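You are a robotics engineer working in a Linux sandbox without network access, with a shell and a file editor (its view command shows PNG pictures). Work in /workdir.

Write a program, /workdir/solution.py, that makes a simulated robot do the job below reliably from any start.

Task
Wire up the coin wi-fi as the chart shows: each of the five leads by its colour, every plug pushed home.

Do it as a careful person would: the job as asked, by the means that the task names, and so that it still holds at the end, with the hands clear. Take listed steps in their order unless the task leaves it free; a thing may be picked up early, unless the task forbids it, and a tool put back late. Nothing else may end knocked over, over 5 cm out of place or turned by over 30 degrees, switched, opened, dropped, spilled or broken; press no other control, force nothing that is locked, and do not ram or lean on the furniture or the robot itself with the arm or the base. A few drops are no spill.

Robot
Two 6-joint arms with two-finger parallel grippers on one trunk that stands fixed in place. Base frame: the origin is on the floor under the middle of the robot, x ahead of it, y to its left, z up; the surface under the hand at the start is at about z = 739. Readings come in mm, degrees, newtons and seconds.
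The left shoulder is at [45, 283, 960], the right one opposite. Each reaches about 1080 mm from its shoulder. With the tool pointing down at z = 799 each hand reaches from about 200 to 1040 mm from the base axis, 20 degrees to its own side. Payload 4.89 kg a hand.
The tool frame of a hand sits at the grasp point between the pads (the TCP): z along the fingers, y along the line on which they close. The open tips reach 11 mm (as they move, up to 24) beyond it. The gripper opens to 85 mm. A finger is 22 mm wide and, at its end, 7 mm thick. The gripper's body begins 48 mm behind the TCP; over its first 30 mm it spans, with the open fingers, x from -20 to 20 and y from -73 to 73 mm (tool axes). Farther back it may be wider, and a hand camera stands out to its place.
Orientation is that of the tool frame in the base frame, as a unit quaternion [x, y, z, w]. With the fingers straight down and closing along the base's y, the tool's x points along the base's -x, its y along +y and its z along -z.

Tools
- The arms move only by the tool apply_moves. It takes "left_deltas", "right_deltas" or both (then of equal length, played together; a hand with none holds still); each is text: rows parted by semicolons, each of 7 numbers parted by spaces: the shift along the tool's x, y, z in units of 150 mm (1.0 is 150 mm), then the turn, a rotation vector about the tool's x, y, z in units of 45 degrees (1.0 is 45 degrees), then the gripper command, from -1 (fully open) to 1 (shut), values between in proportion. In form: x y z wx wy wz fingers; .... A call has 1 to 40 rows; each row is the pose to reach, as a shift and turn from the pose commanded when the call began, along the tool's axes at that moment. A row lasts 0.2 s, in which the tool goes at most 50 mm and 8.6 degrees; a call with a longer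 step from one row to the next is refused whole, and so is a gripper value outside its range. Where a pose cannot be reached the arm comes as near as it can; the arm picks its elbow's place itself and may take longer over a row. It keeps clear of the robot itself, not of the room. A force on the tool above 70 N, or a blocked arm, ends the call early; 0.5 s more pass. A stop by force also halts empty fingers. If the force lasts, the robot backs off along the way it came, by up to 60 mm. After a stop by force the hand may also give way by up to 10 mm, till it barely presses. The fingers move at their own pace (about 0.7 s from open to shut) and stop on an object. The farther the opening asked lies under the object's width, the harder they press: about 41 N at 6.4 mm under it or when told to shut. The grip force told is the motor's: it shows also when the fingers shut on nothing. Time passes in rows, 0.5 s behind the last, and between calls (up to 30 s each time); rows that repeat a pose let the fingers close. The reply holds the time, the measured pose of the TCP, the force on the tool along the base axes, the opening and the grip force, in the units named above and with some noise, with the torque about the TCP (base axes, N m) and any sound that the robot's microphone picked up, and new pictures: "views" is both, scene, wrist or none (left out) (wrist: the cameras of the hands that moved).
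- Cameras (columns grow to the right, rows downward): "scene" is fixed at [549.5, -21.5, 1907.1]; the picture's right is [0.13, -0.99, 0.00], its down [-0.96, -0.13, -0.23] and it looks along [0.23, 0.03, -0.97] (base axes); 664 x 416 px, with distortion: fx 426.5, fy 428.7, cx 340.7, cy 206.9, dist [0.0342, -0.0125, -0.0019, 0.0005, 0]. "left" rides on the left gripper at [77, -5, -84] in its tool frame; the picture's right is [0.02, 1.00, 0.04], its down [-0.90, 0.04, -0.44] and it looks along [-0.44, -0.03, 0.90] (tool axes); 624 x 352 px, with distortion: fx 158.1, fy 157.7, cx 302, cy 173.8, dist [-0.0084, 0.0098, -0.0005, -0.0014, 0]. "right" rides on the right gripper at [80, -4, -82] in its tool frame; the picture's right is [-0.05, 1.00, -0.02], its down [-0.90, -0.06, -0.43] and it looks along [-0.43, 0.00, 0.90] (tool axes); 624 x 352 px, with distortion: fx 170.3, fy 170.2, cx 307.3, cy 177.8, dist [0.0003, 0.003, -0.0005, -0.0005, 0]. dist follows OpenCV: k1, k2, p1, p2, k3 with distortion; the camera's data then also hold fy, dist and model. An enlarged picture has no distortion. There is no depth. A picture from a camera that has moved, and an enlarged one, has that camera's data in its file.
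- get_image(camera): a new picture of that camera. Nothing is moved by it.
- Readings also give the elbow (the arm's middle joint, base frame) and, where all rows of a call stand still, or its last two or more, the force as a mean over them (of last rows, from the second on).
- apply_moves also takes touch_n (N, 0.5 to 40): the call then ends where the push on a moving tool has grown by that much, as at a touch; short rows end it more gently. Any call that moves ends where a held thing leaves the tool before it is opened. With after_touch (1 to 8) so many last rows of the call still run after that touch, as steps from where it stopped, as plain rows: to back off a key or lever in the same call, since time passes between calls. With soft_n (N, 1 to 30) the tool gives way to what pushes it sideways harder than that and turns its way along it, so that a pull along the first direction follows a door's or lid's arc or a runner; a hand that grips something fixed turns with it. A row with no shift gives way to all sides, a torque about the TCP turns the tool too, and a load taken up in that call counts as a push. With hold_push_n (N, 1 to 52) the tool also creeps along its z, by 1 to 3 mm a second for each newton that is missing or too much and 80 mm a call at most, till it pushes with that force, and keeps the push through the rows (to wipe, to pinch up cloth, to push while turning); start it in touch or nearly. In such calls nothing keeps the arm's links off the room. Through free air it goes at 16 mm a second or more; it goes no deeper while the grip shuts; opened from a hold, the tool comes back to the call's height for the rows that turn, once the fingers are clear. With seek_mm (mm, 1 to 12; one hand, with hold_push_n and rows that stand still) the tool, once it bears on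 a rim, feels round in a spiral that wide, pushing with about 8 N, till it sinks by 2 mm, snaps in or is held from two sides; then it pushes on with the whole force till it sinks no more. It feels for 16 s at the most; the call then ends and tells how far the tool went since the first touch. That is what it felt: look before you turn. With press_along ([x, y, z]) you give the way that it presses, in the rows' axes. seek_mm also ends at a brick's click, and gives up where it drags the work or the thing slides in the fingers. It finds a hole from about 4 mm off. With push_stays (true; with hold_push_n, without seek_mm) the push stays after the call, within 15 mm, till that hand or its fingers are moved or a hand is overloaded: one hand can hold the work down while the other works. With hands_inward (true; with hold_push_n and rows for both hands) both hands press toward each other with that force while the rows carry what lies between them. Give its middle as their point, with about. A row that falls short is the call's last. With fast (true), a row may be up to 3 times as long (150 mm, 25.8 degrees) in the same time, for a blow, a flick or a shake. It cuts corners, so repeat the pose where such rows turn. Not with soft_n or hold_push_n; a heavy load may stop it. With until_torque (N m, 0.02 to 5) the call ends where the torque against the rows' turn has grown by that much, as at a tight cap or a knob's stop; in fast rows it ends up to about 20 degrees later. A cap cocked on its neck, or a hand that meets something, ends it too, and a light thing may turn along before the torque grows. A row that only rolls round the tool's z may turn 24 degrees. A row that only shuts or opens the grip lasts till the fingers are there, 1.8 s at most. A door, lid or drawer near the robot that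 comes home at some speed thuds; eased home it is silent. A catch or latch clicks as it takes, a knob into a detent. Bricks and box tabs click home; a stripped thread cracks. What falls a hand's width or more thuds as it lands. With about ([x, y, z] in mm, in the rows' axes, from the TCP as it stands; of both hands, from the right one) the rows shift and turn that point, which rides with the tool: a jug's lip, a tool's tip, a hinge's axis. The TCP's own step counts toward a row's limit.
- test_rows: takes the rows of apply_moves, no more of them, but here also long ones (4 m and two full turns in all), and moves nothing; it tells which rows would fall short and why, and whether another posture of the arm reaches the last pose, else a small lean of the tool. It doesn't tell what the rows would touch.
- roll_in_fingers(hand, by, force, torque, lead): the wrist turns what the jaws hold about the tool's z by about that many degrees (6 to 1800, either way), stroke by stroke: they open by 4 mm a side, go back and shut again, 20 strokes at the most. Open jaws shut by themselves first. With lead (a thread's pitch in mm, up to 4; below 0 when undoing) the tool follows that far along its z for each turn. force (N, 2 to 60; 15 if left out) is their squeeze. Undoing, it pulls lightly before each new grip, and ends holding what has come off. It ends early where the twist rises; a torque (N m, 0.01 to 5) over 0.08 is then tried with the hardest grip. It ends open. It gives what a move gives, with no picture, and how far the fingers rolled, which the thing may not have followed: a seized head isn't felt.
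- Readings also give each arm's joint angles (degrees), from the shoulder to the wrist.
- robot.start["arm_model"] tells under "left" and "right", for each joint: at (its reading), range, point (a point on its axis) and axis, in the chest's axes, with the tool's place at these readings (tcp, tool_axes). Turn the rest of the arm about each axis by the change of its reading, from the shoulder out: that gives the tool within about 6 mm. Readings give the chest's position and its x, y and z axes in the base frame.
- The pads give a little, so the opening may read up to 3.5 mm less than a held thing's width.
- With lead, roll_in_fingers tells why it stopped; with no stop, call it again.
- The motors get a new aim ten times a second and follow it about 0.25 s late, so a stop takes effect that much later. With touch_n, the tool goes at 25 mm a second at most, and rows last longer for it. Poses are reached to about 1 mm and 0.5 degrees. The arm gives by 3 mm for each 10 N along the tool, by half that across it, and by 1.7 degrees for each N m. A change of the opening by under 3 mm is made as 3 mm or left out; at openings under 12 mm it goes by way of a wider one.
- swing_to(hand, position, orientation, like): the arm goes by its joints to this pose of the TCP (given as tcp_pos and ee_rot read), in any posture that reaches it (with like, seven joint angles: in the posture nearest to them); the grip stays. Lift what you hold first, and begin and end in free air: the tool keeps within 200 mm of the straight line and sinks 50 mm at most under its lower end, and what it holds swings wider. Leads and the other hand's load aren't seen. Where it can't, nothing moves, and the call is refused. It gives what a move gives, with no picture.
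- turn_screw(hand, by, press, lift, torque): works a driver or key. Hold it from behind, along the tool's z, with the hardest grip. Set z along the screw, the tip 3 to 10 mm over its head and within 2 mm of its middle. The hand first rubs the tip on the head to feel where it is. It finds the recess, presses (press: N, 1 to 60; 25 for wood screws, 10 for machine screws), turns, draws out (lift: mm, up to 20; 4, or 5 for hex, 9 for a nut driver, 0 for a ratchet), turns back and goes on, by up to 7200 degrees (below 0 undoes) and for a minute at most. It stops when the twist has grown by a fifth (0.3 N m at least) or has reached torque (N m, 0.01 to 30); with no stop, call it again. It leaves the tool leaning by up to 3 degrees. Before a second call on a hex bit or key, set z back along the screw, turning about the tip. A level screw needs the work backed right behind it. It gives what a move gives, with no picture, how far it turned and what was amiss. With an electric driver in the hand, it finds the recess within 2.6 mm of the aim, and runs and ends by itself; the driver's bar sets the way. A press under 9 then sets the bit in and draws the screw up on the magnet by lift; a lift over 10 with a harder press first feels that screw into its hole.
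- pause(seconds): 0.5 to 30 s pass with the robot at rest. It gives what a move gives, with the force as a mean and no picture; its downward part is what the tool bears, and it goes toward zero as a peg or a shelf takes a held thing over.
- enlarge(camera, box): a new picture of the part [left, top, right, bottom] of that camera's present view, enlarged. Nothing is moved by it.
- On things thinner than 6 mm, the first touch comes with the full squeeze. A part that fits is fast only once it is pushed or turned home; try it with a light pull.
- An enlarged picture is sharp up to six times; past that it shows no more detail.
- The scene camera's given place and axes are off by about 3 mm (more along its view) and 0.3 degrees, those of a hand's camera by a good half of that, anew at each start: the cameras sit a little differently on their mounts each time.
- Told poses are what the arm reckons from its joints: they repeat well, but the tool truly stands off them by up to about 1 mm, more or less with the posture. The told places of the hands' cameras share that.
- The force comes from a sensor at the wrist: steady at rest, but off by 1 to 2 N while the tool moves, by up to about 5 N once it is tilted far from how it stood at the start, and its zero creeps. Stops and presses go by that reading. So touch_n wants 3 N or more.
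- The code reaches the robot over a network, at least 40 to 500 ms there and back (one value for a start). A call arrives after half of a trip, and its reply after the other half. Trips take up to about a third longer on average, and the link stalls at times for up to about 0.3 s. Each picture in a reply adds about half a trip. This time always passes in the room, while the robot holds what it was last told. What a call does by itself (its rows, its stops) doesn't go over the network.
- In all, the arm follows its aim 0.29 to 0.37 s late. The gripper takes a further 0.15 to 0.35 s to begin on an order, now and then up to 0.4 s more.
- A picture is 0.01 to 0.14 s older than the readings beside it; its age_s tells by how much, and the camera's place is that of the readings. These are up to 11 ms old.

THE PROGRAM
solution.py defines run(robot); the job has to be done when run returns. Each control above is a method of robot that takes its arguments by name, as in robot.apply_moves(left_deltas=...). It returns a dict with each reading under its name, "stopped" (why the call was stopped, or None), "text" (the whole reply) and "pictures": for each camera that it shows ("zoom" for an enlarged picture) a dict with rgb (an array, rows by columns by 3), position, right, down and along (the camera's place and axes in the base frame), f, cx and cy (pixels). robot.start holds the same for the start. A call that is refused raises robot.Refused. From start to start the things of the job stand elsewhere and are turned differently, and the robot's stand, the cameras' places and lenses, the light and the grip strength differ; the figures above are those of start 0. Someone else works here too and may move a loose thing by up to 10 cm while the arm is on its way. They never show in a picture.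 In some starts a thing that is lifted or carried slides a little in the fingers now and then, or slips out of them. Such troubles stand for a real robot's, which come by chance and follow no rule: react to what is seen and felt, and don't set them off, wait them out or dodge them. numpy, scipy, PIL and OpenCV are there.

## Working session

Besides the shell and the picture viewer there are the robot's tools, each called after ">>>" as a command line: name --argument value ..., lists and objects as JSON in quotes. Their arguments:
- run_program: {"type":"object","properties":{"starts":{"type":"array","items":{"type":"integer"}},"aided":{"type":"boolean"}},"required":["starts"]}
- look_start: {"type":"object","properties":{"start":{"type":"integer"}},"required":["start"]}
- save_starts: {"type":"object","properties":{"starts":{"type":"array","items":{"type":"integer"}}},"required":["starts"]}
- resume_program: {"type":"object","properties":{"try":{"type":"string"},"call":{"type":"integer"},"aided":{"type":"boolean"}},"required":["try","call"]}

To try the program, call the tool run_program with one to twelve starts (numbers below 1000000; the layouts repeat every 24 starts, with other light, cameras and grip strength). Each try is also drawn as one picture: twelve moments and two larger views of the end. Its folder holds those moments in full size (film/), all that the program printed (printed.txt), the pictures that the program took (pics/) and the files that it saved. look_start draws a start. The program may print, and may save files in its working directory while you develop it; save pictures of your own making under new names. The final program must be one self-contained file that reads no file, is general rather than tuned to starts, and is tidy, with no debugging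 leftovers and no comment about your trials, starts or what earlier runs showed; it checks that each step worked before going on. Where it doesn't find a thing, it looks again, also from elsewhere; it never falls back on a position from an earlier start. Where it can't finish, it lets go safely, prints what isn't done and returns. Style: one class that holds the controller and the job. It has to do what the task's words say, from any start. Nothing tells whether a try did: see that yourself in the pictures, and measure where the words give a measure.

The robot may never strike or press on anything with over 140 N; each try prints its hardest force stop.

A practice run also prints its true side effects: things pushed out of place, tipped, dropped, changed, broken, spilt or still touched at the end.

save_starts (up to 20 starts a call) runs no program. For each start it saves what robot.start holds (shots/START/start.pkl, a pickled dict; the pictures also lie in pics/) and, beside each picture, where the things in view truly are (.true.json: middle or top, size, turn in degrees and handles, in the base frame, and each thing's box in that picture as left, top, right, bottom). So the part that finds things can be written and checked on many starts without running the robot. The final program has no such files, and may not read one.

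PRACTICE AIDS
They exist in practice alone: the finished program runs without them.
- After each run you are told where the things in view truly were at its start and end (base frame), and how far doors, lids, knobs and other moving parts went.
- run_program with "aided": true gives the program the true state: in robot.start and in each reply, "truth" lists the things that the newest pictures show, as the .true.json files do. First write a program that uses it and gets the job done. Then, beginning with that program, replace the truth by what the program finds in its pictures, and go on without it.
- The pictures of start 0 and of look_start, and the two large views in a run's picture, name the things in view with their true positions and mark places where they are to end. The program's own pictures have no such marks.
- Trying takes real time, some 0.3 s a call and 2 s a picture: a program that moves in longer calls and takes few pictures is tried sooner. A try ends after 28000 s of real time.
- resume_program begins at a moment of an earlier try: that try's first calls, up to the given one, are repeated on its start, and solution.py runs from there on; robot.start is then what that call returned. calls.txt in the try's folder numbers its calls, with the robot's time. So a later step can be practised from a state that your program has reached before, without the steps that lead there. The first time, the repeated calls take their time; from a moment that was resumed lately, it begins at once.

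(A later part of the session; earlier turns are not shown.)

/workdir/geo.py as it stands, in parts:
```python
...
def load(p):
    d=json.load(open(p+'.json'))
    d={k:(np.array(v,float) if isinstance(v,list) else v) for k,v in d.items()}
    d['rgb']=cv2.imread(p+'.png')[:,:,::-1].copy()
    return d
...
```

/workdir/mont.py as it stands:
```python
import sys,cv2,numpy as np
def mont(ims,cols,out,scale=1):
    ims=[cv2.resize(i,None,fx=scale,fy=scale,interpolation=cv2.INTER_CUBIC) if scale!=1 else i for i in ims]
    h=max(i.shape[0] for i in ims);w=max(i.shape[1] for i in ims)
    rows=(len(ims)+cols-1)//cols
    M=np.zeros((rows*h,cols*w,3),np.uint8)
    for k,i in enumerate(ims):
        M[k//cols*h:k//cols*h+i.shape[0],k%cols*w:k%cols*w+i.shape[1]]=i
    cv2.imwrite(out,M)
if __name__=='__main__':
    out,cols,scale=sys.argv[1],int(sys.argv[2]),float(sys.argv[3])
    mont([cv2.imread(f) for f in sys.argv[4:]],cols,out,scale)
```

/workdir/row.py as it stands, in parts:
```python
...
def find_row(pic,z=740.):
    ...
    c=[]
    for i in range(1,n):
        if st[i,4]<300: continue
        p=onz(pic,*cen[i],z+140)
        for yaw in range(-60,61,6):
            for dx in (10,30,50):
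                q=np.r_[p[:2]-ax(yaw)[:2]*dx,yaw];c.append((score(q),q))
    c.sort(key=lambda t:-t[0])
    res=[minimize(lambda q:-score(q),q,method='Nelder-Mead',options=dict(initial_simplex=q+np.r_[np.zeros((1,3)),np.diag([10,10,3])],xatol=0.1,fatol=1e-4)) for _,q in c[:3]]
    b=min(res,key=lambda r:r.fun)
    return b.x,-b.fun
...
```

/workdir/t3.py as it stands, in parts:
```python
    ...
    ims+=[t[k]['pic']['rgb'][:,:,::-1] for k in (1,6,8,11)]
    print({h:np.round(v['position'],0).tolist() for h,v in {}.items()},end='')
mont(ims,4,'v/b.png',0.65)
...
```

View /workdir/v/a.png

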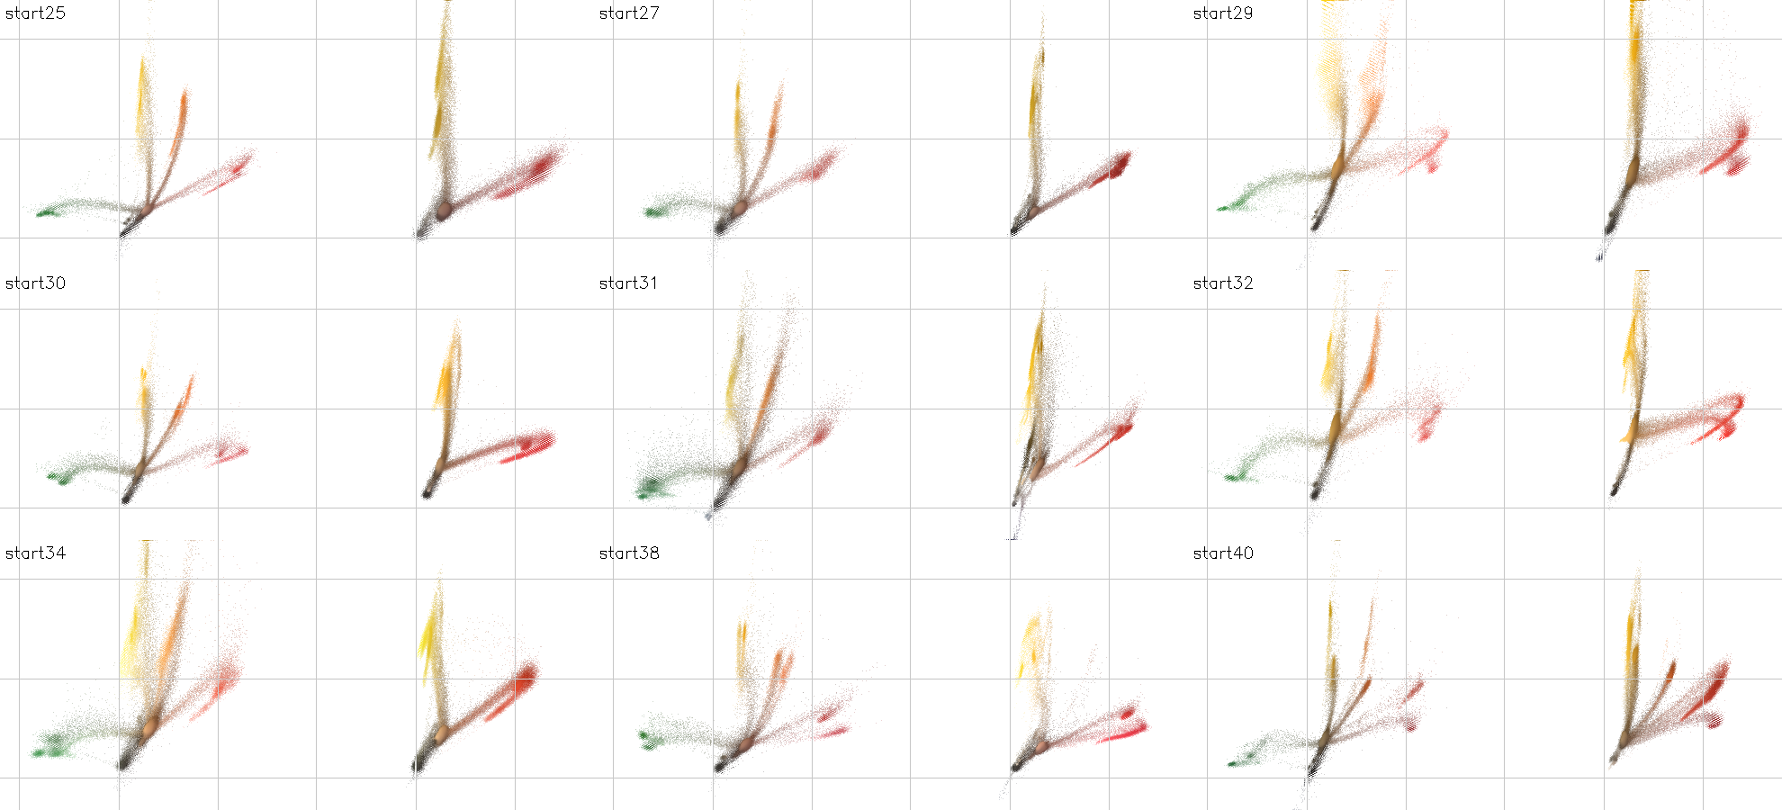

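View /workdir/v/b.png

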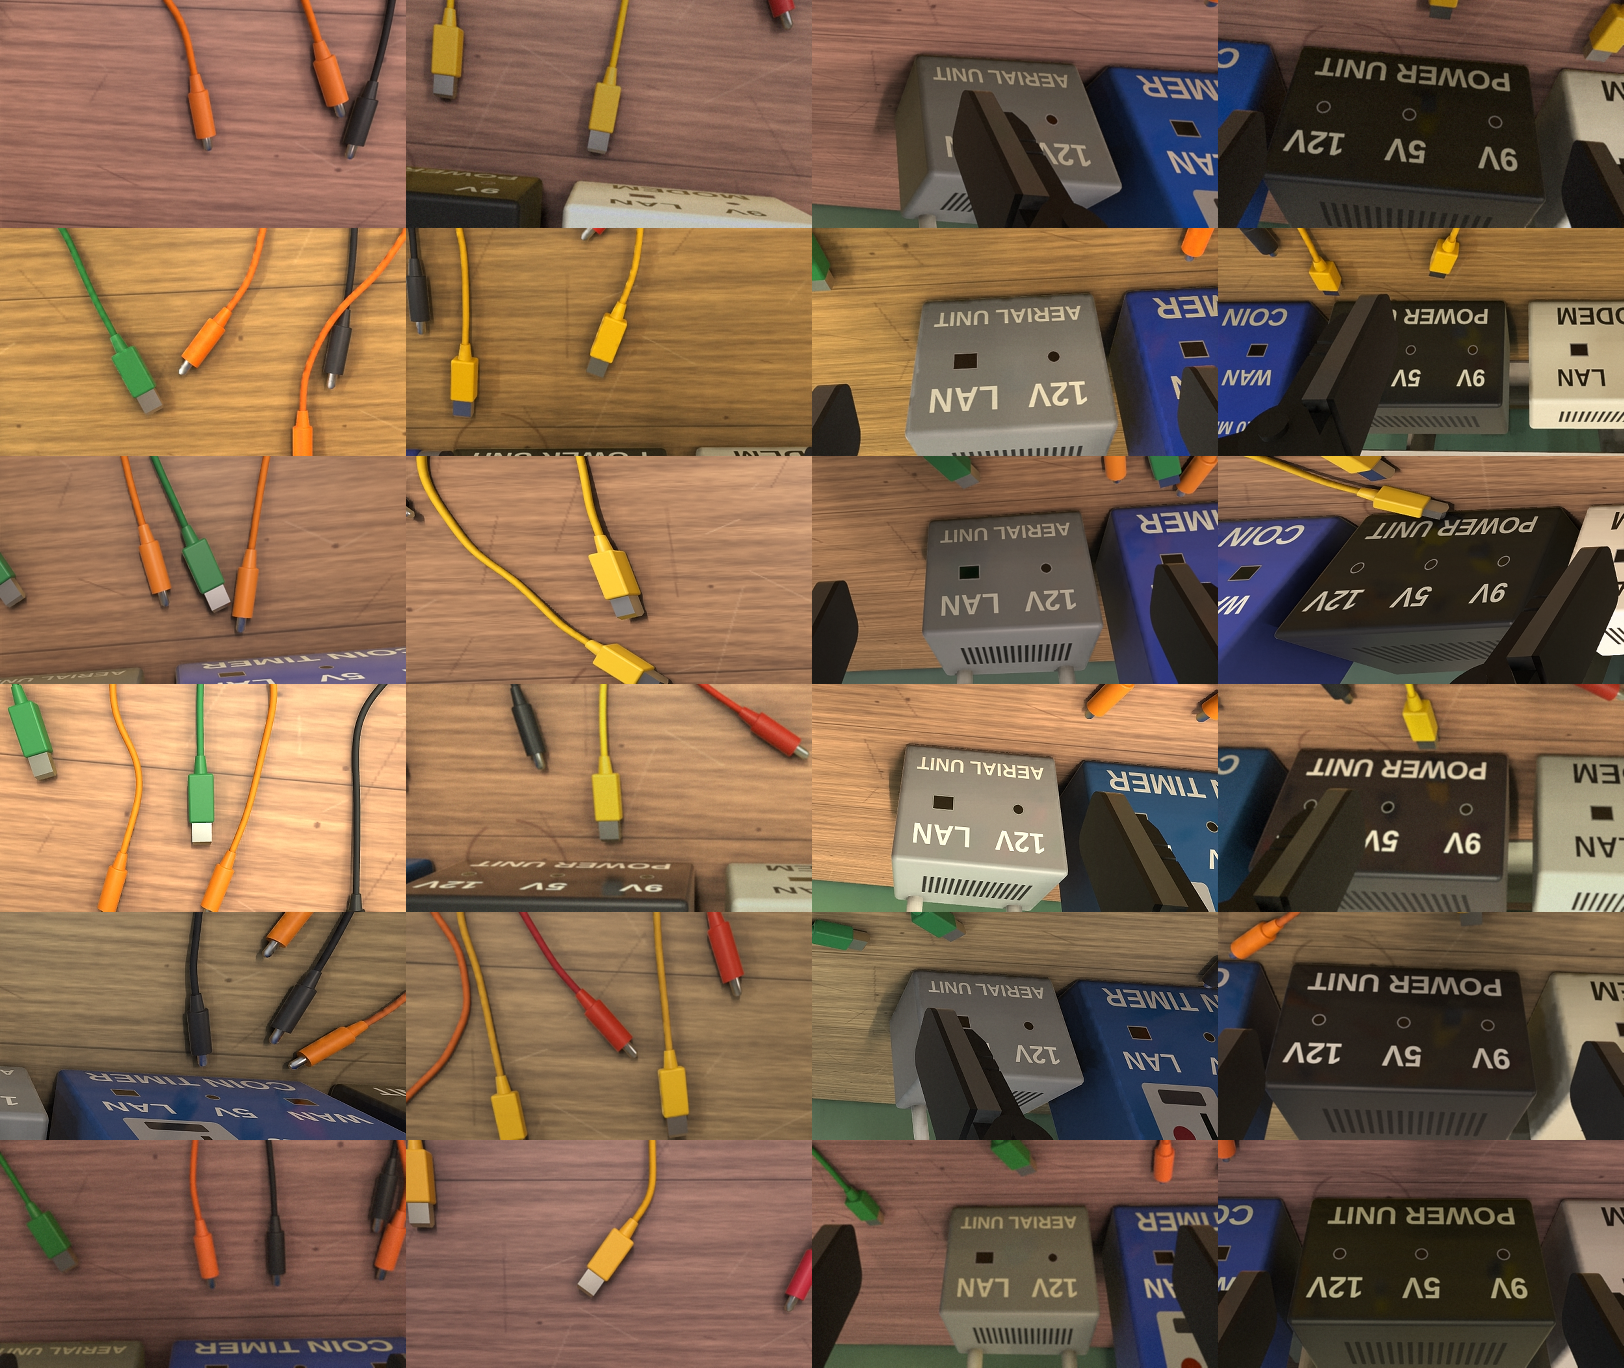

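```bash
cd /workdir; cat > vis.py <<'E'
import cv2
import numpy as np
from scipy.optimize import least_squares, minimize
from scipy.spatial.transform import Rotation
from types import SimpleNamespace as Record

UNITS = {
    "modem": (270, 400, 100, 85),
    "power": (100, 250, 110, 89),
    "timer": (-80, 80, 90, 168),
    "aerial": (-210, -100, 100, 85),
}
CHART = {
    "red": (360, 225),
    "orange": (125, -130),
    "yellow": (310, 50),
    "green": (-50, -180),
    "black": (175, 0),
}
COLOURS = tuple(CHART)
SOCKET_Z = 45.0
BARREL = Record(width=12.0, length=29.0, nose=9.5, flat=False)
LAN = Record(width=15.0, length=28.0, nose=12.5, flat=True)
KIND = {"red": BARREL, "orange": BARREL, "yellow": LAN, "green": LAN, "black": BARREL}
RELIEF = 10.0
CHROMA = np.array([[1.15, 0.75], [0.62, 1.3], [0.24, 1.5], [-0.65, 0.28]])
TOP = (-285, 100, -480, 640)
UP = np.array([0.0, 0.0, 1.0])


def turn(yaw=0.0, pitch=0.0, roll=0.0):
    """Axes of a thing that points along x, turned left by yaw, raised by pitch and rolled (degrees)."""
    return Rotation.from_euler("ZYX", [yaw, -pitch, roll], degrees=True).as_matrix()


def ramp(value, zero, one):
    return np.clip((value - zero) / (one - zero), 0, 1)


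def grid(*axes):
    return np.stack(np.meshgrid(*axes, indexing="ij"), -1).astype(float)


def make_view(picture, origin=(0, 0, 0), axes=np.eye(3)):
    """A picture with its camera, told in the frame that has this origin and these axes."""
    return Record(
        rgb=picture["rgb"],
        eye=(picture["position"] - np.asarray(origin)) @ axes,
        axes=axes.T @ np.c_[picture["right"], picture["down"], picture["along"]],
        f=np.array([picture["f"], picture.get("fy", picture["f"])]),
        centre=np.array([picture["cx"], picture["cy"]]),
        dist=picture.get("dist"),
    )


def project(view, points):
    local = (np.asarray(points, float) - view.eye) @ view.axes
    xy = local[..., :2] / np.maximum(local[..., 2:], 1.0)
    if view.dist is not None:
        r2 = np.minimum((xy * xy).sum(-1, keepdims=True), 4.0)
        xy = xy * (1 + view.dist[0] * r2 + view.dist[1] * r2 * r2)
    return xy * view.f + view.centre


def on_level(view, pixels, z):
    """Where the rays through these pixels meet the level z."""
    xy = (np.asarray(pixels, float) - view.centre) / view.f
    ray = np.concatenate([xy, np.ones_like(xy[..., :1])], -1) @ view.axes.T
    return view.eye + ray * (z - view.eye[2]) / np.minimum(ray[..., 2:], -1e-3)


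def sample(image, pixels, outside=0.0):
    """Bilinear values of a float image at pixels[..., 2]."""
    at = pixels.astype(np.float32)
    at = at if at.ndim == 3 else at.reshape(1, -1, 2)
    values = cv2.remap(image, at, None, cv2.INTER_LINEAR, borderValue=(outside,) * 4)
    return values.reshape(pixels.shape[:-1] + image.shape[2:])


def fill_hull(image, pixels, value):
    hull = cv2.convexHull(np.clip(pixels.reshape(-1, 2), -2e4, 2e4).round().astype(np.int32))
    cv2.fillConvexPoly(image, hull, value)


def find_row(view, table_z):
    """Place and yaw of the row of units in an overview, and how well they match (0 to 1)."""
    rgb = cv2.GaussianBlur(view.rgb.astype(np.float32), (0, 0), 0.8) + 4
    r, g, b = np.moveaxis(rgb, 2, 0)
    peak = rgb.max(2)
    light = rgb.mean(2) / np.percentile(rgb.mean(2), 97)
    plain = ramp(rgb.min(2) / peak, 0.64, 0.79)
    looks = {
        "modem": plain * ramp(light, 0.55, 0.8),
        "power": ramp(light, 0.42, 0.25),
        "timer": ramp((b - r) / peak, 0.3, 0.55) * ramp((b - g) / peak, 0, 0.1) * ramp(peak, 45, 75),
        "aerial": plain * ramp(abs(light - 0.5), 0.3, 0.1),
    }
    shapes = []
    for name, (y0, y1, depth, height) in UNITS.items():
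        along = np.linspace(y0 + 4, y1 - 4, 12)
        top = grid(np.linspace(4, depth - 4, 8), along, [height]).reshape(-1, 3)
        around = np.r_[grid([depth + 5], along, [height]), grid([-8], along, [0])].reshape(-1, 3)
        shapes.append((looks[name].astype(np.float32), top, around, 0.4 if name == "timer" else 0.2))

    def misfit(pose):
        axes, origin = turn(pose[2]), np.r_[pose[:2], table_z]
        return -sum(weight * (sample(look, project(view, top @ axes.T + origin)).mean()
                              - 0.5 * sample(look, project(view, around @ axes.T + origin)).mean())
                    for look, top, around, weight in shapes)

    blue = cv2.morphologyEx((looks["timer"] > 0.5).astype(np.uint8), cv2.MORPH_OPEN, np.ones((3, 3)))
    _, _, stats, middles = cv2.connectedComponentsWithStats(blue)
    guesses = [np.r_[(on_level(view, middle, table_z + 140) - back * turn(yaw)[:, 0])[:2], yaw]
               for middle, area in zip(middles[1:], stats[1:, 4]) if area > 300
               for yaw in range(-60, 61, 6) for back in (10, 30, 50)]
    steps = np.r_[np.zeros((1, 3)), np.diag([10, 10, 3])]
    fits = [minimize(misfit, guess, method="Nelder-Mead",
                     options={"initial_simplex": guess + steps, "xatol": 0.1, "fatol": 1e-4})
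            for guess in sorted(guesses, key=misfit)[:3]]
    best = min(fits, key=lambda fit: fit.fun, default=None)
    return (None, 0.0) if best is None else (best.x, -best.fun)


def find_sockets(view):
    """(y, pixel) of the empty sockets that the view shows, searched round where they should be."""
    step, reach = 0.25, 24
    grey = view.rgb.astype(np.float32).mean(2)
    y, z = np.moveaxis(grid(*[np.arange(-9, 9.1, step)] * 2), 2, 0)
    found = []
    for colour, places in CHART.items():
        out = np.maximum(abs(y) - 6.4, abs(z) - 4.5) if KIND[colour].flat else np.hypot(y, z) - 3.2
        hole, rim = ramp(out, 0.2, -0.2), ramp(abs(out - 0.3), 0.55, 0.15)
        for place in places:
            dark_face = UNITS["power"][0] < place < UNITS["power"][1]
            pattern = cv2.GaussianBlur((rim if dark_face else -hole).astype(np.float32), (0, 0), 1.0)
            span = np.arange(-reach, reach, step)
            face = grid([0], place + span, SOCKET_Z + span)[0]
            patch = sample(grey, project(view, face), -1.0)
            match = cv2.matchTemplate(patch, pattern, cv2.TM_CCOEFF_NORMED)
            half = len(pattern) // 2
            match[cv2.erode(patch, np.ones(pattern.shape))[half:-half, half:-half] < 0] = 0
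            _, score, _, (column, row) = cv2.minMaxLoc(match)
            if score > (0.6 if dark_face else 0.8):
                found.append((place, project(view, face[row + half, column + half])))
    return found


def chroma(rgb):
    log = np.log(rgb + 6)
    return np.stack([log[..., 0] - log[..., 1], (log[..., 0] + log[..., 1]) / 2 - log[..., 2]], -1)


def bearing(offset):
    return np.degrees(np.arctan2(offset[..., 0], offset[..., 1]))


def read_colours(view):
    """Adds where the view shows the free top, and how each pixel differs from the wood there."""
    height, width = view.rgb.shape[:2]
    spot = on_level(view, grid(np.arange(height), np.arange(width))[..., ::-1], 0.0)
    top = ((spot[..., 0] > TOP[0]) & (spot[..., 0] < TOP[1])
           & (spot[..., 1] > TOP[2]) & (spot[..., 1] < TOP[3])).astype(np.uint8)
    for y0, y1, depth, tall in UNITS.values():
        fill_hull(top, project(view, grid([-3, depth + 5], [y0 - 4, y1 + 4], [0, tall + 3])), 0)
    view.top = top > 0
    rgb = cv2.GaussianBlur(view.rgb.astype(np.float32), (0, 0), 0.7)
    wood = np.median(rgb[view.top] if view.top.any() else rgb.reshape(-1, 3), 0)
    view.wood = chroma(wood)
    view.offset = chroma(rgb) - view.wood
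    middle = on_level(view, [width / 2, height / 2], 0.0)
    shrink = max(1.0, 3 * view.f[0] / np.linalg.norm(middle - view.eye))
    peak = rgb.max(2)
    small = cv2.resize(np.where(view.top, peak, wood.max()), None, fx=1 / shrink, fy=1 / shrink,
                       interpolation=cv2.INTER_AREA)
    view.light = peak / (cv2.resize(cv2.medianBlur(small.astype(np.uint8), 15), (width, height)) + 1.0)
    return view


def learn_hues(views, hues, spread):
    """Moves each lead's bearing from the wood's colour to the peak that the views show near it."""
    offsets = np.concatenate([view.offset[view.top] for view in views])
    strong = offsets[np.linalg.norm(offsets, axis=1) > 0.55]
    angles = np.arange(-180, 180.0)
    counts = np.histogram(bearing(strong), np.arange(-180.5, 180))[0].astype(np.float32)
    counts = np.sqrt(cv2.GaussianBlur(counts[None], (0, 0), 2.5)[0])
    shifts = np.arange(-2 * spread, 2 * spread + 1.0)
    fits = [(np.interp(hue + shifts, angles, counts) + 1) * np.exp(-0.5 * (shifts / spread) ** 2) for hue in hues]
    apart = (hues[1] + shifts[:, None]) - (hues[2] + shifts) > 0.6 * (hues[1] - hues[2])
    orange, yellow = np.unravel_index(np.argmax((fits[1][:, None] + fits[2]) * apart), apart.shape)
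    return hues + shifts[[np.argmax(fits[0]), orange, yellow, np.argmax(fits[3])]]


def segment(view, hues):
    """Adds view.leads: for each colour, how surely each pixel shows that lead (0 to 1)."""
    size = np.linalg.norm(view.offset, axis=2)
    off = abs((bearing(view.offset)[..., None] - hues + 180) % 360 - 180)
    nearest = off.argmin(2)
    sure = ramp(size / np.array([0.42, 0.34, 0.36, 0.42])[nearest], 0.6, 1.4) * ramp(off.min(2), 45, 30)
    sure *= ramp(view.light, 0.2, 0.35)
    greyer = -(view.offset @ view.wood) / (view.wood @ view.wood)
    black = ramp(view.light, 0.72, 0.52) * ramp(greyer, 0.25, 0.55) * (1 - sure)
    view.leads = [(mask * view.top).astype(np.float32) for mask in [sure * (nearest == k) for k in range(4)] + [black]]
    return view


def plan_of(views, x0, x1, y0, y1, step):
    """The leads as seen from above, each cell taken from the view that has it nearest its middle."""
    cells = grid(np.arange(x0, x1, step), np.arange(y0, y1, step), [6.0])[:, :, 0]
    leads = np.zeros((len(COLOURS),) + cells.shape[:2], np.float32)
    best = np.zeros(cells.shape[:2])
    for view in views:
        pixels = project(view, cells)
        inside = np.minimum(pixels, np.array(view.rgb.shape[1::-1]) - 1 - pixels).min(2)
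        take = (inside > best) & (sample(view.top.astype(np.float32), pixels) > 0.5)
        best[take] = inside[take]
        for layer, mask in zip(leads, view.leads):
            layer[take] = sample(mask, pixels)[take]
    return Record(cells=cells, step=step, leads=leads, seen=best > 0)


def find_plugs(plan, colour):
    """Lying plugs of this colour in a plan, best first. A plug's place is the middle of its body's front."""
    kind, own = KIND[colour], plan.leads[COLOURS.index(colour)]
    bare = plan.seen * (1 - np.minimum(plan.leads.sum(0), 1)).astype(np.float32)
    span = np.arange(-(36 // plan.step), 36 // plan.step + 1) * plan.step
    best, best_yaw = np.full(own.shape, -1.0), np.zeros(own.shape)
    for yaw in range(-180, 180, 10):
        a, b = np.moveaxis(grid(span, span) @ turn(yaw)[:2, :2], 2, 0)
        out = np.maximum(abs(a) - kind.length / 2, abs(b) - kind.width / 2)
        body, tail = ramp(out, 0.5, -1.0), (a < -kind.length / 2) & (a > -kind.length / 2 - 18) & (abs(b) < 2.2)
        side = (out > 3) & (out < 8) & (abs(b) > 7)
        ahead = (a > kind.length / 2 + 3) & (a < kind.length / 2 + 12) & (abs(b) < 6)
        body, tail, side, ahead = [(part / part.sum()).astype(np.float32) for part in (body, tail, side, ahead)]
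        score = (cv2.filter2D(own, -1, 0.75 * body + 0.25 * tail - 0.7 * side - 0.35 * ahead)
                 - cv2.filter2D(bare, -1, 0.6 * body + 0.1 * tail))
        best_yaw[score > best] = yaw
        best = np.maximum(best, score)
    plugs = []
    while len(plugs) < 4 and best.max() > 0.3:
        cell = np.unravel_index(best.argmax(), best.shape)
        axes = turn(best_yaw[cell])
        plugs.append(Record(colour=colour, place=plan.cells[cell] + axes[:, 0] * kind.length / 2,
                            yaw=best_yaw[cell], pitch=0.0, roll=0.0, score=best[cell]))
        local = (plan.cells - plan.cells[cell]) @ axes
        best[(abs(local[..., 0]) < kind.length) & (abs(local[..., 1]) < 10)] = -1
    return plugs


def plug_parts(kind):
    """Corners of the two convex coloured parts, the body and the cord's sleeve, in the plug's axes."""
    ring = np.array([[0, np.cos(t), np.sin(t)] for t in np.arange(16) * np.pi / 8])
    rim = ring * 6.05
    if kind.flat:
        rim = ring * 1.0 + np.sign(ring.round(3)) * [0, kind.width / 2 - 1, 5]
    back = np.array([-kind.length, 0, 0])
    return np.r_[rim, rim + back], np.r_[ring * 3.8 + back, ring * 2.8 + back - [RELIEF, 0, 0]]


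def outside_of(corners, pixels):
    """About how far (px) each pixel lies outside the convex hull of the corners; negative inside."""
    hull = corners[cv2.convexHull(corners.astype(np.float32), returnPoints=False)[:, 0]]
    edge = np.roll(hull, -1, 0) - hull
    normal = np.c_[edge[:, 1], -edge[:, 0]] / (np.linalg.norm(edge, axis=1, keepdims=True) + 1e-9)
    return (pixels @ normal.T - (hull * normal).sum(1)).max(1)


def fit_plug(views, guess):
    """Fits the plug's outline to one or two close views. With one, it is taken to lie on the top."""
    kind, index = KIND[guess.colour], COLOURS.index(guess.colour)
    parts = plug_parts(kind)
    side = turn(guess.yaw)[:, 1]
    start = np.r_[guess.place, guess.yaw, guess.pitch, guess.roll, 0.0]

    def outlines(pose, k):
        axes, place = turn(*pose[3:6]), pose[:3] + side * pose[6] * k
        return [project(views[k], part @ axes.T + place) for part in parts]

    def misfit(pose, marks, soft):
        rows = []
        for k, (pixels, scale, own, weight) in enumerate(marks):
            out = np.minimum(*[outside_of(outline, pixels) for outline in outlines(pose, k)]) * scale
            rows.append(weight * (0.5 - 0.5 * np.tanh(out / soft) - own))
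        lowest = (parts[0] @ turn(*pose[3:6])[2]).min() + pose[2]
        firm = (0.05, 0.03, 0.04) if len(views) > 1 else (10.0, 0.5, 0.2)
        return np.concatenate(rows + [np.multiply(firm, [lowest, pose[4], pose[5]]), [0.3 * pose[6]]])

    pose = start
    for soft, band, pitch in ((2.0, 8.0, 1.0), (0.8, 3.5, 0.6), (0.4, 1.5, 0.45)):
        marks = []
        for k, view in enumerate(views):
            scale = np.linalg.norm(pose[:3] - view.eye) / view.f[0]
            body, sleeve = outlines(pose, k)
            low, high = np.r_[body, sleeve].min(0) - band / scale, np.r_[body, sleeve].max(0) + band / scale
            pixels = grid(*[np.arange(a, b, pitch / scale) for a, b in zip(low, high)]).reshape(-1, 2)
            pixels = pixels[abs(np.minimum(outside_of(body, pixels), outside_of(sleeve, pixels))) * scale < band]
            own = sample(view.leads[index], pixels)
            other = sample(sum(view.leads), pixels) - own
            weight = sample(view.top.astype(np.float32), pixels) * (1 - 0.7 * np.clip(other, 0, 1)) * pitch
            marks.append((pixels, scale, own, weight))
        pose = start + least_squares(lambda change: misfit(start + change, marks, soft), pose - start,
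                                     x_scale=[1, 1, 1, 3, 3, 3, 1], max_nfev=25, ftol=1e-4).x
    cover = []
    for k, view in enumerate(views):
        inside = np.zeros(view.top.shape, np.uint8)
        fill_hull(inside, outlines(pose, k)[0], 1)
        cover.append(view.leads[index][(inside > 0) & view.top].sum() / max(((inside > 0) & view.top).sum(), 1))
    return Record(colour=guess.colour, place=pose[:3], yaw=pose[3], pitch=pose[4], roll=pose[5] * kind.flat,
                  score=min(cover))
E
cat > t4.py <<'E'
import pickle,glob,cv2,numpy as np,time,sys
from mont import mont
from vis import *
np.set_printoptions(suppress=True,precision=1,linewidth=200)
PAL=np.array([[255,0,0],[255,140,0],[255,255,0],[0,200,0],[80,80,255]],np.float32)
def paint(leads): return np.clip(np.tensordot(np.array(leads),PAL,(0,0)),0,255).astype(np.uint8)
ims=[]
for f in sorted(glob.glob('runs/007_*/log.pkl')):
    d=pickle.load(open(f,'rb'));q=d['q'];T=[t for t in d['truth'] if 'plug' in t['name']]
    z=np.median([t['centre'][2] for t in T])-6
    q,_=find_row(make_view(d['log'][0]['pic']),z)
    o=np.r_[q[:2],z];A=turn(q[2]);t0=time.time()
    V=[read_colours(make_view(e['pic'],o,A)) for e in d['log'] if e['tag']=='tile']
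    wood=np.mean([v.wood for v in V],0);h0=bearing(CHROMA-wood);h=learn_hues(V,h0,8)
    for v in V: segment(v,h)
    plan=plan_of(V,-300,90,-420,600,1.5)
    im=paint(plan.leads);im[~plan.seen]=60;im=np.ascontiguousarray(im[::-1,::-1,::-1])
    out=[]
    for c in COLOURS:
        P=find_plugs(plan,c);s=''
        for p in P:
            cen=p.place-turn(p.yaw)[:,0]*14.5
            t=min([t for t in T if t['name'].startswith(c)],key=lambda t:np.linalg.norm((t['centre']-o)@A-cen))
            e=np.linalg.norm((t['centre']-o)@A-cen);dy=(p.yaw-(t['yaw']+90-q[2])+180)%360-180
            s+=f' {p.score:.2f}'+('' if e<10 and abs(dy)<12 else f'!({e:.0f},{dy:.0f})')
        out.append(c[0]+s)
    print(f[9:16],h0.round(),(h-h0),' '.join(out),f'{time.time()-t0:.1f}s')
    ims.append(im)
    H={}
    for e in d['log']:
        if e['tag']=='top':
            t=e['target'];c=t['name'].split()[0];v=read_colours(make_view(e['pic'],o,A));h2=learn_hues([v],h,5);segment(v,h2)
            cen=(t['centre']-o)@A
            P=find_plugs(plan_of([v],cen[0]-60,cen[0]+60,cen[1]-60,cen[1]+60,1.0),c)
            if not P: print('   none',c,cen);continue
            p=min(P,key=lambda p:np.linalg.norm(p.place-cen));g=fit_plug([v],p)
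            err=(g.place-turn(g.yaw)[:,0]*(13.0 if KIND[c].flat else 14.7)-cen)
            H.setdefault(e['camname'],[]).append(f"{c[0]}{err[:2]} {g.yaw-(t['yaw']+90-q[2]):.0f} {g.score:.2f}")
    for k,v in H.items(): print('     ',k,' '.join(v))
mont(ims,3,'v/a.png',0.9)
E
python3 t4.py
```

```text
start25 [ 62.  18.  -2. -91.] [ 2.  2.  0. -1.] r 0.93 0.92 o 0.93 0.93 y 0.98 0.96 g 0.98 0.97 b 0.74 0.68 3.3s
      right g[-1.4  0.1] -0 0.94 o[-1.2 -0.8] -0 0.95 b[-1.3 -1.2] 0 0.71 o[-0.6 -2.1] -0 0.97
      left r[-2.3 -1.2] -0 0.92 r[-1.4 -2. ] -0 0.93 y[-2.6 -1.7] -0 0.97 y[-2.1 -1.6] 0 0.95
start27 [ 63.  19.  -2. -92.] [ 1.  3.  0. -1.] r 0.93!(12,2) 0.87!(11,-5) o 0.97 0.95 0.31!(29,-178) y 0.99 0.99 g 0.94 0.90 b 0.58 0.54 3.0s
      right o[1.8 0.3] -0 0.97 g[1.5 1. ] -1 0.96 b[2.  0.1] -1 0.88 o[1.4 0.9] -1 0.98
      left r[-2.9 -0.6] -0 0.93 r[-2.1  0.2] 0 0.93 y[-3.3 -1.2] 0 0.97 b[-2.4 -1.1] -0 0.74
start29 [  88.   28.   -5. -115.] [0. 2. 2. 5.] r 0.96 0.84 o 0.97 0.96 0.31!(35,170) y 0.99 0.98 g 0.97 0.93 b 0.76 0.67 3.2s
      right g[-0.2  1. ] 0 0.98 o[0.2 1.1] -0 0.95 b[-0.4  0.8] -0 0.85 o[-0.5  1. ] -0 0.98
      left r[-1.3 -1.5] -1 0.95 r[-1.7 -1.1] 0 0.96 y[-2.5 -1. ] 0 0.96 y[-3.  -1.2] 0 0.97
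start30 [ 70.  25.   2. -98.] [6. 7. 2. 1.] r 0.93 0.93 o 0.98 0.97 y 0.96 0.95 g 0.95 0.94 b 0.62 0.60 3.1s
      right g[-2.4 -1.7] -0 0.94 o[-2.5 -1.8] -0 0.98 b[-2.1 -2.7] 0 0.70 o[-2.8 -2.3] 0 0.97
      left y[-1.  -3.5] -0 0.96 r[-0.8 -2.7] -0 0.95 r[-0.9 -3. ] 0 0.93 y[-1.2 -3.8] -0 0.96
start31 [ 70.  22.  -1. -99.] [-1.  0. -2. -2.] r 0.93 0.86 o 0.90!(10,-1) 0.88!(12,-2) 0.47!(30,-171) 0.46!(110,178) y 0.81!(11,-2) 0.81 0.42!(16,-22) 0.33!(6,28) g 0.78!(16,-12) 0.77!(18,-8) 0.70 0.69 b 0.74 0.63!(10,-3) 3.1s
      right g[-1.5 -1.8] -0 0.97 g[-1.5 -0.9] 0 0.96 b[-0.5 -1.4] -0 0.76 o[-1.3 -1.2] -0 0.94
      left r[ 1.  -2.5] 0 0.89 r[ 0.8 -2.3] -0 0.90 y[ 1.4 -0.9] -3 0.94 y[ 2.2 -1.7] -0 0.88
start32 [  95.   36.   -3. -120.] [-2. -1.  0.  4.] r 0.94 0.93 o 0.96 0.91 y 0.99 0.97 g 0.94 0.94 b 0.69 0.65 3.1s
      right g[-2.2 -1.4] -1 0.97 o[-2.5 -0.2] 0 0.92 o[-2.  -0.8] 1 0.92 b[-1.2 -1.4] 0 0.82
      left r[-1.1 -1.2] 0 0.94 r[-1.6 -1.7] -0 0.95 y[-1.  -0.5] 0 0.96 y[-1.6 -0.4] -0 0.96
start34 [  74.   21.   -4. -104.] [-4. -5. -1.  0.] r 0.96 0.90 o 0.97 0.96 0.43!(33,-167) 0.40!(113,13) y 0.94 0.92 g 0.78!(11,3) 0.75!(14,9) 0.67 0.43!(4,-17) b 0.66 0.63 3.2s
      right g[ 0.2 -1.7] -1 0.97 g[ 0.6 -1.1] -0 0.96 b[ 2.3 -2.2] -1 0.72 o[ 0.8 -1.3] -1 0.83
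      left r[-0.2 -0.4] 0 0.91 r[ 0.3 -0.9] -0 0.91 y[0.2 0. ] -0 0.96 b[ 1.4 -0.6] 1 0.69
start38 [ 64.  17.  -5. -94.] [5. 4. 2. 4.] r 0.97!(11,2) 0.96!(10,0) o 0.94!(11,-1) 0.94!(10,-2) y 0.99!(12,0) 0.96!(12,-4) g 0.93!(11,4) 0.92 b 0.68!(10,0) 0.65!(11,0) 3.2s
      right g[ 0.6 -1. ] -0 0.97 o[ 0.3 -0.6] -0 0.95 b[-0.5 -0.2] 0 0.61 o[-0.3 -0.1] -1 0.96
      left r[-0.6 -1.4] 0 0.95 r[-0.7 -1.4] -1 0.95 y[-1.2 -2. ] -0 0.96 b[-0.7 -2. ] -0 0.74
start40 [ 70.  26.   3. -98.] [-6. -1.  1. -3.] r 0.86 0.86 o 0.98 0.93 y 0.99 0.98 g 0.93 0.90 b 0.77 0.72 3.1s
      right g[ 2.2 -1.3] -1 0.95 b[ 2.6 -2.5] -1 0.92 b[ 2.3 -2.1] -1 0.77 o[ 3.1 -1.5] -1 0.90
      left r[-0.7 -0.7] -0 0.96 y[-1.8 -0.4] 0 0.99 r[-0.9 -0.9] -1 0.95 y[-2.1 -0.1] 0 0.99
start42 [ 68.  24.   2. -96.] [-9. -4. -3. -2.] r 0.95 0.94 o 0.98 0.93 0.36!(30,-176) y 0.99 0.98 g 0.95 0.94 b 0.71 0.62 3.3s
      right g[-1.   2.1] 0 0.96 g[-1.   0.9] 0 0.95 o[-0.3  1.4] -0 0.98 b[-0.8  1. ] -0 0.77
      left r[1.7 0.2] 1 0.96 r[2.1 0.1] 1 0.96 y[ 0.9 -0.5] 0 0.96 y[ 1.6 -0.4] 0 0.96
start44 [ 60.  17.  -3. -89.] [13. 10.  4.  5.] r 0.98 0.96 o 0.99 0.95 0.31!(27,172) y 0.99 0.97 g 0.97 0.95 b 0.67 0.62 3.4s
      right g[0.9 0.7] 0 0.95 o[1.1 1. ] -1 0.97 b[0.8 1. ] -1 0.69 b[2.1 0.5] -0 0.70
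      left r[-0.2 -1.1] -0 0.96 r[ 0.4 -1. ] 0 0.95 y[-1.  -0.4] 0 0.97 y[-1.9 -1.4] -0 0.99
start45 [  81.   30.    2. -110.] [-6. -6. -2. -2.] r 0.97 0.95 o 0.98 0.98 0.31!(33,-170) y 0.99 0.97 g 0.98 0.92 b 0.75 0.63 3.4s
      right g[ 1.4 -2. ] -0 0.97 g[ 1.2 -2.2] -0 0.96 b[ 0.7 -1.7] 1 0.69 o[ 1.6 -2.2] 0 0.97
      left r[ 0.9 -1. ] 1 0.93 r[ 0.6 -1.6] 0 0.92 y[-0.2 -2. ] 0 0.98 b[ 0.7 -1.2] -0 0.86
```

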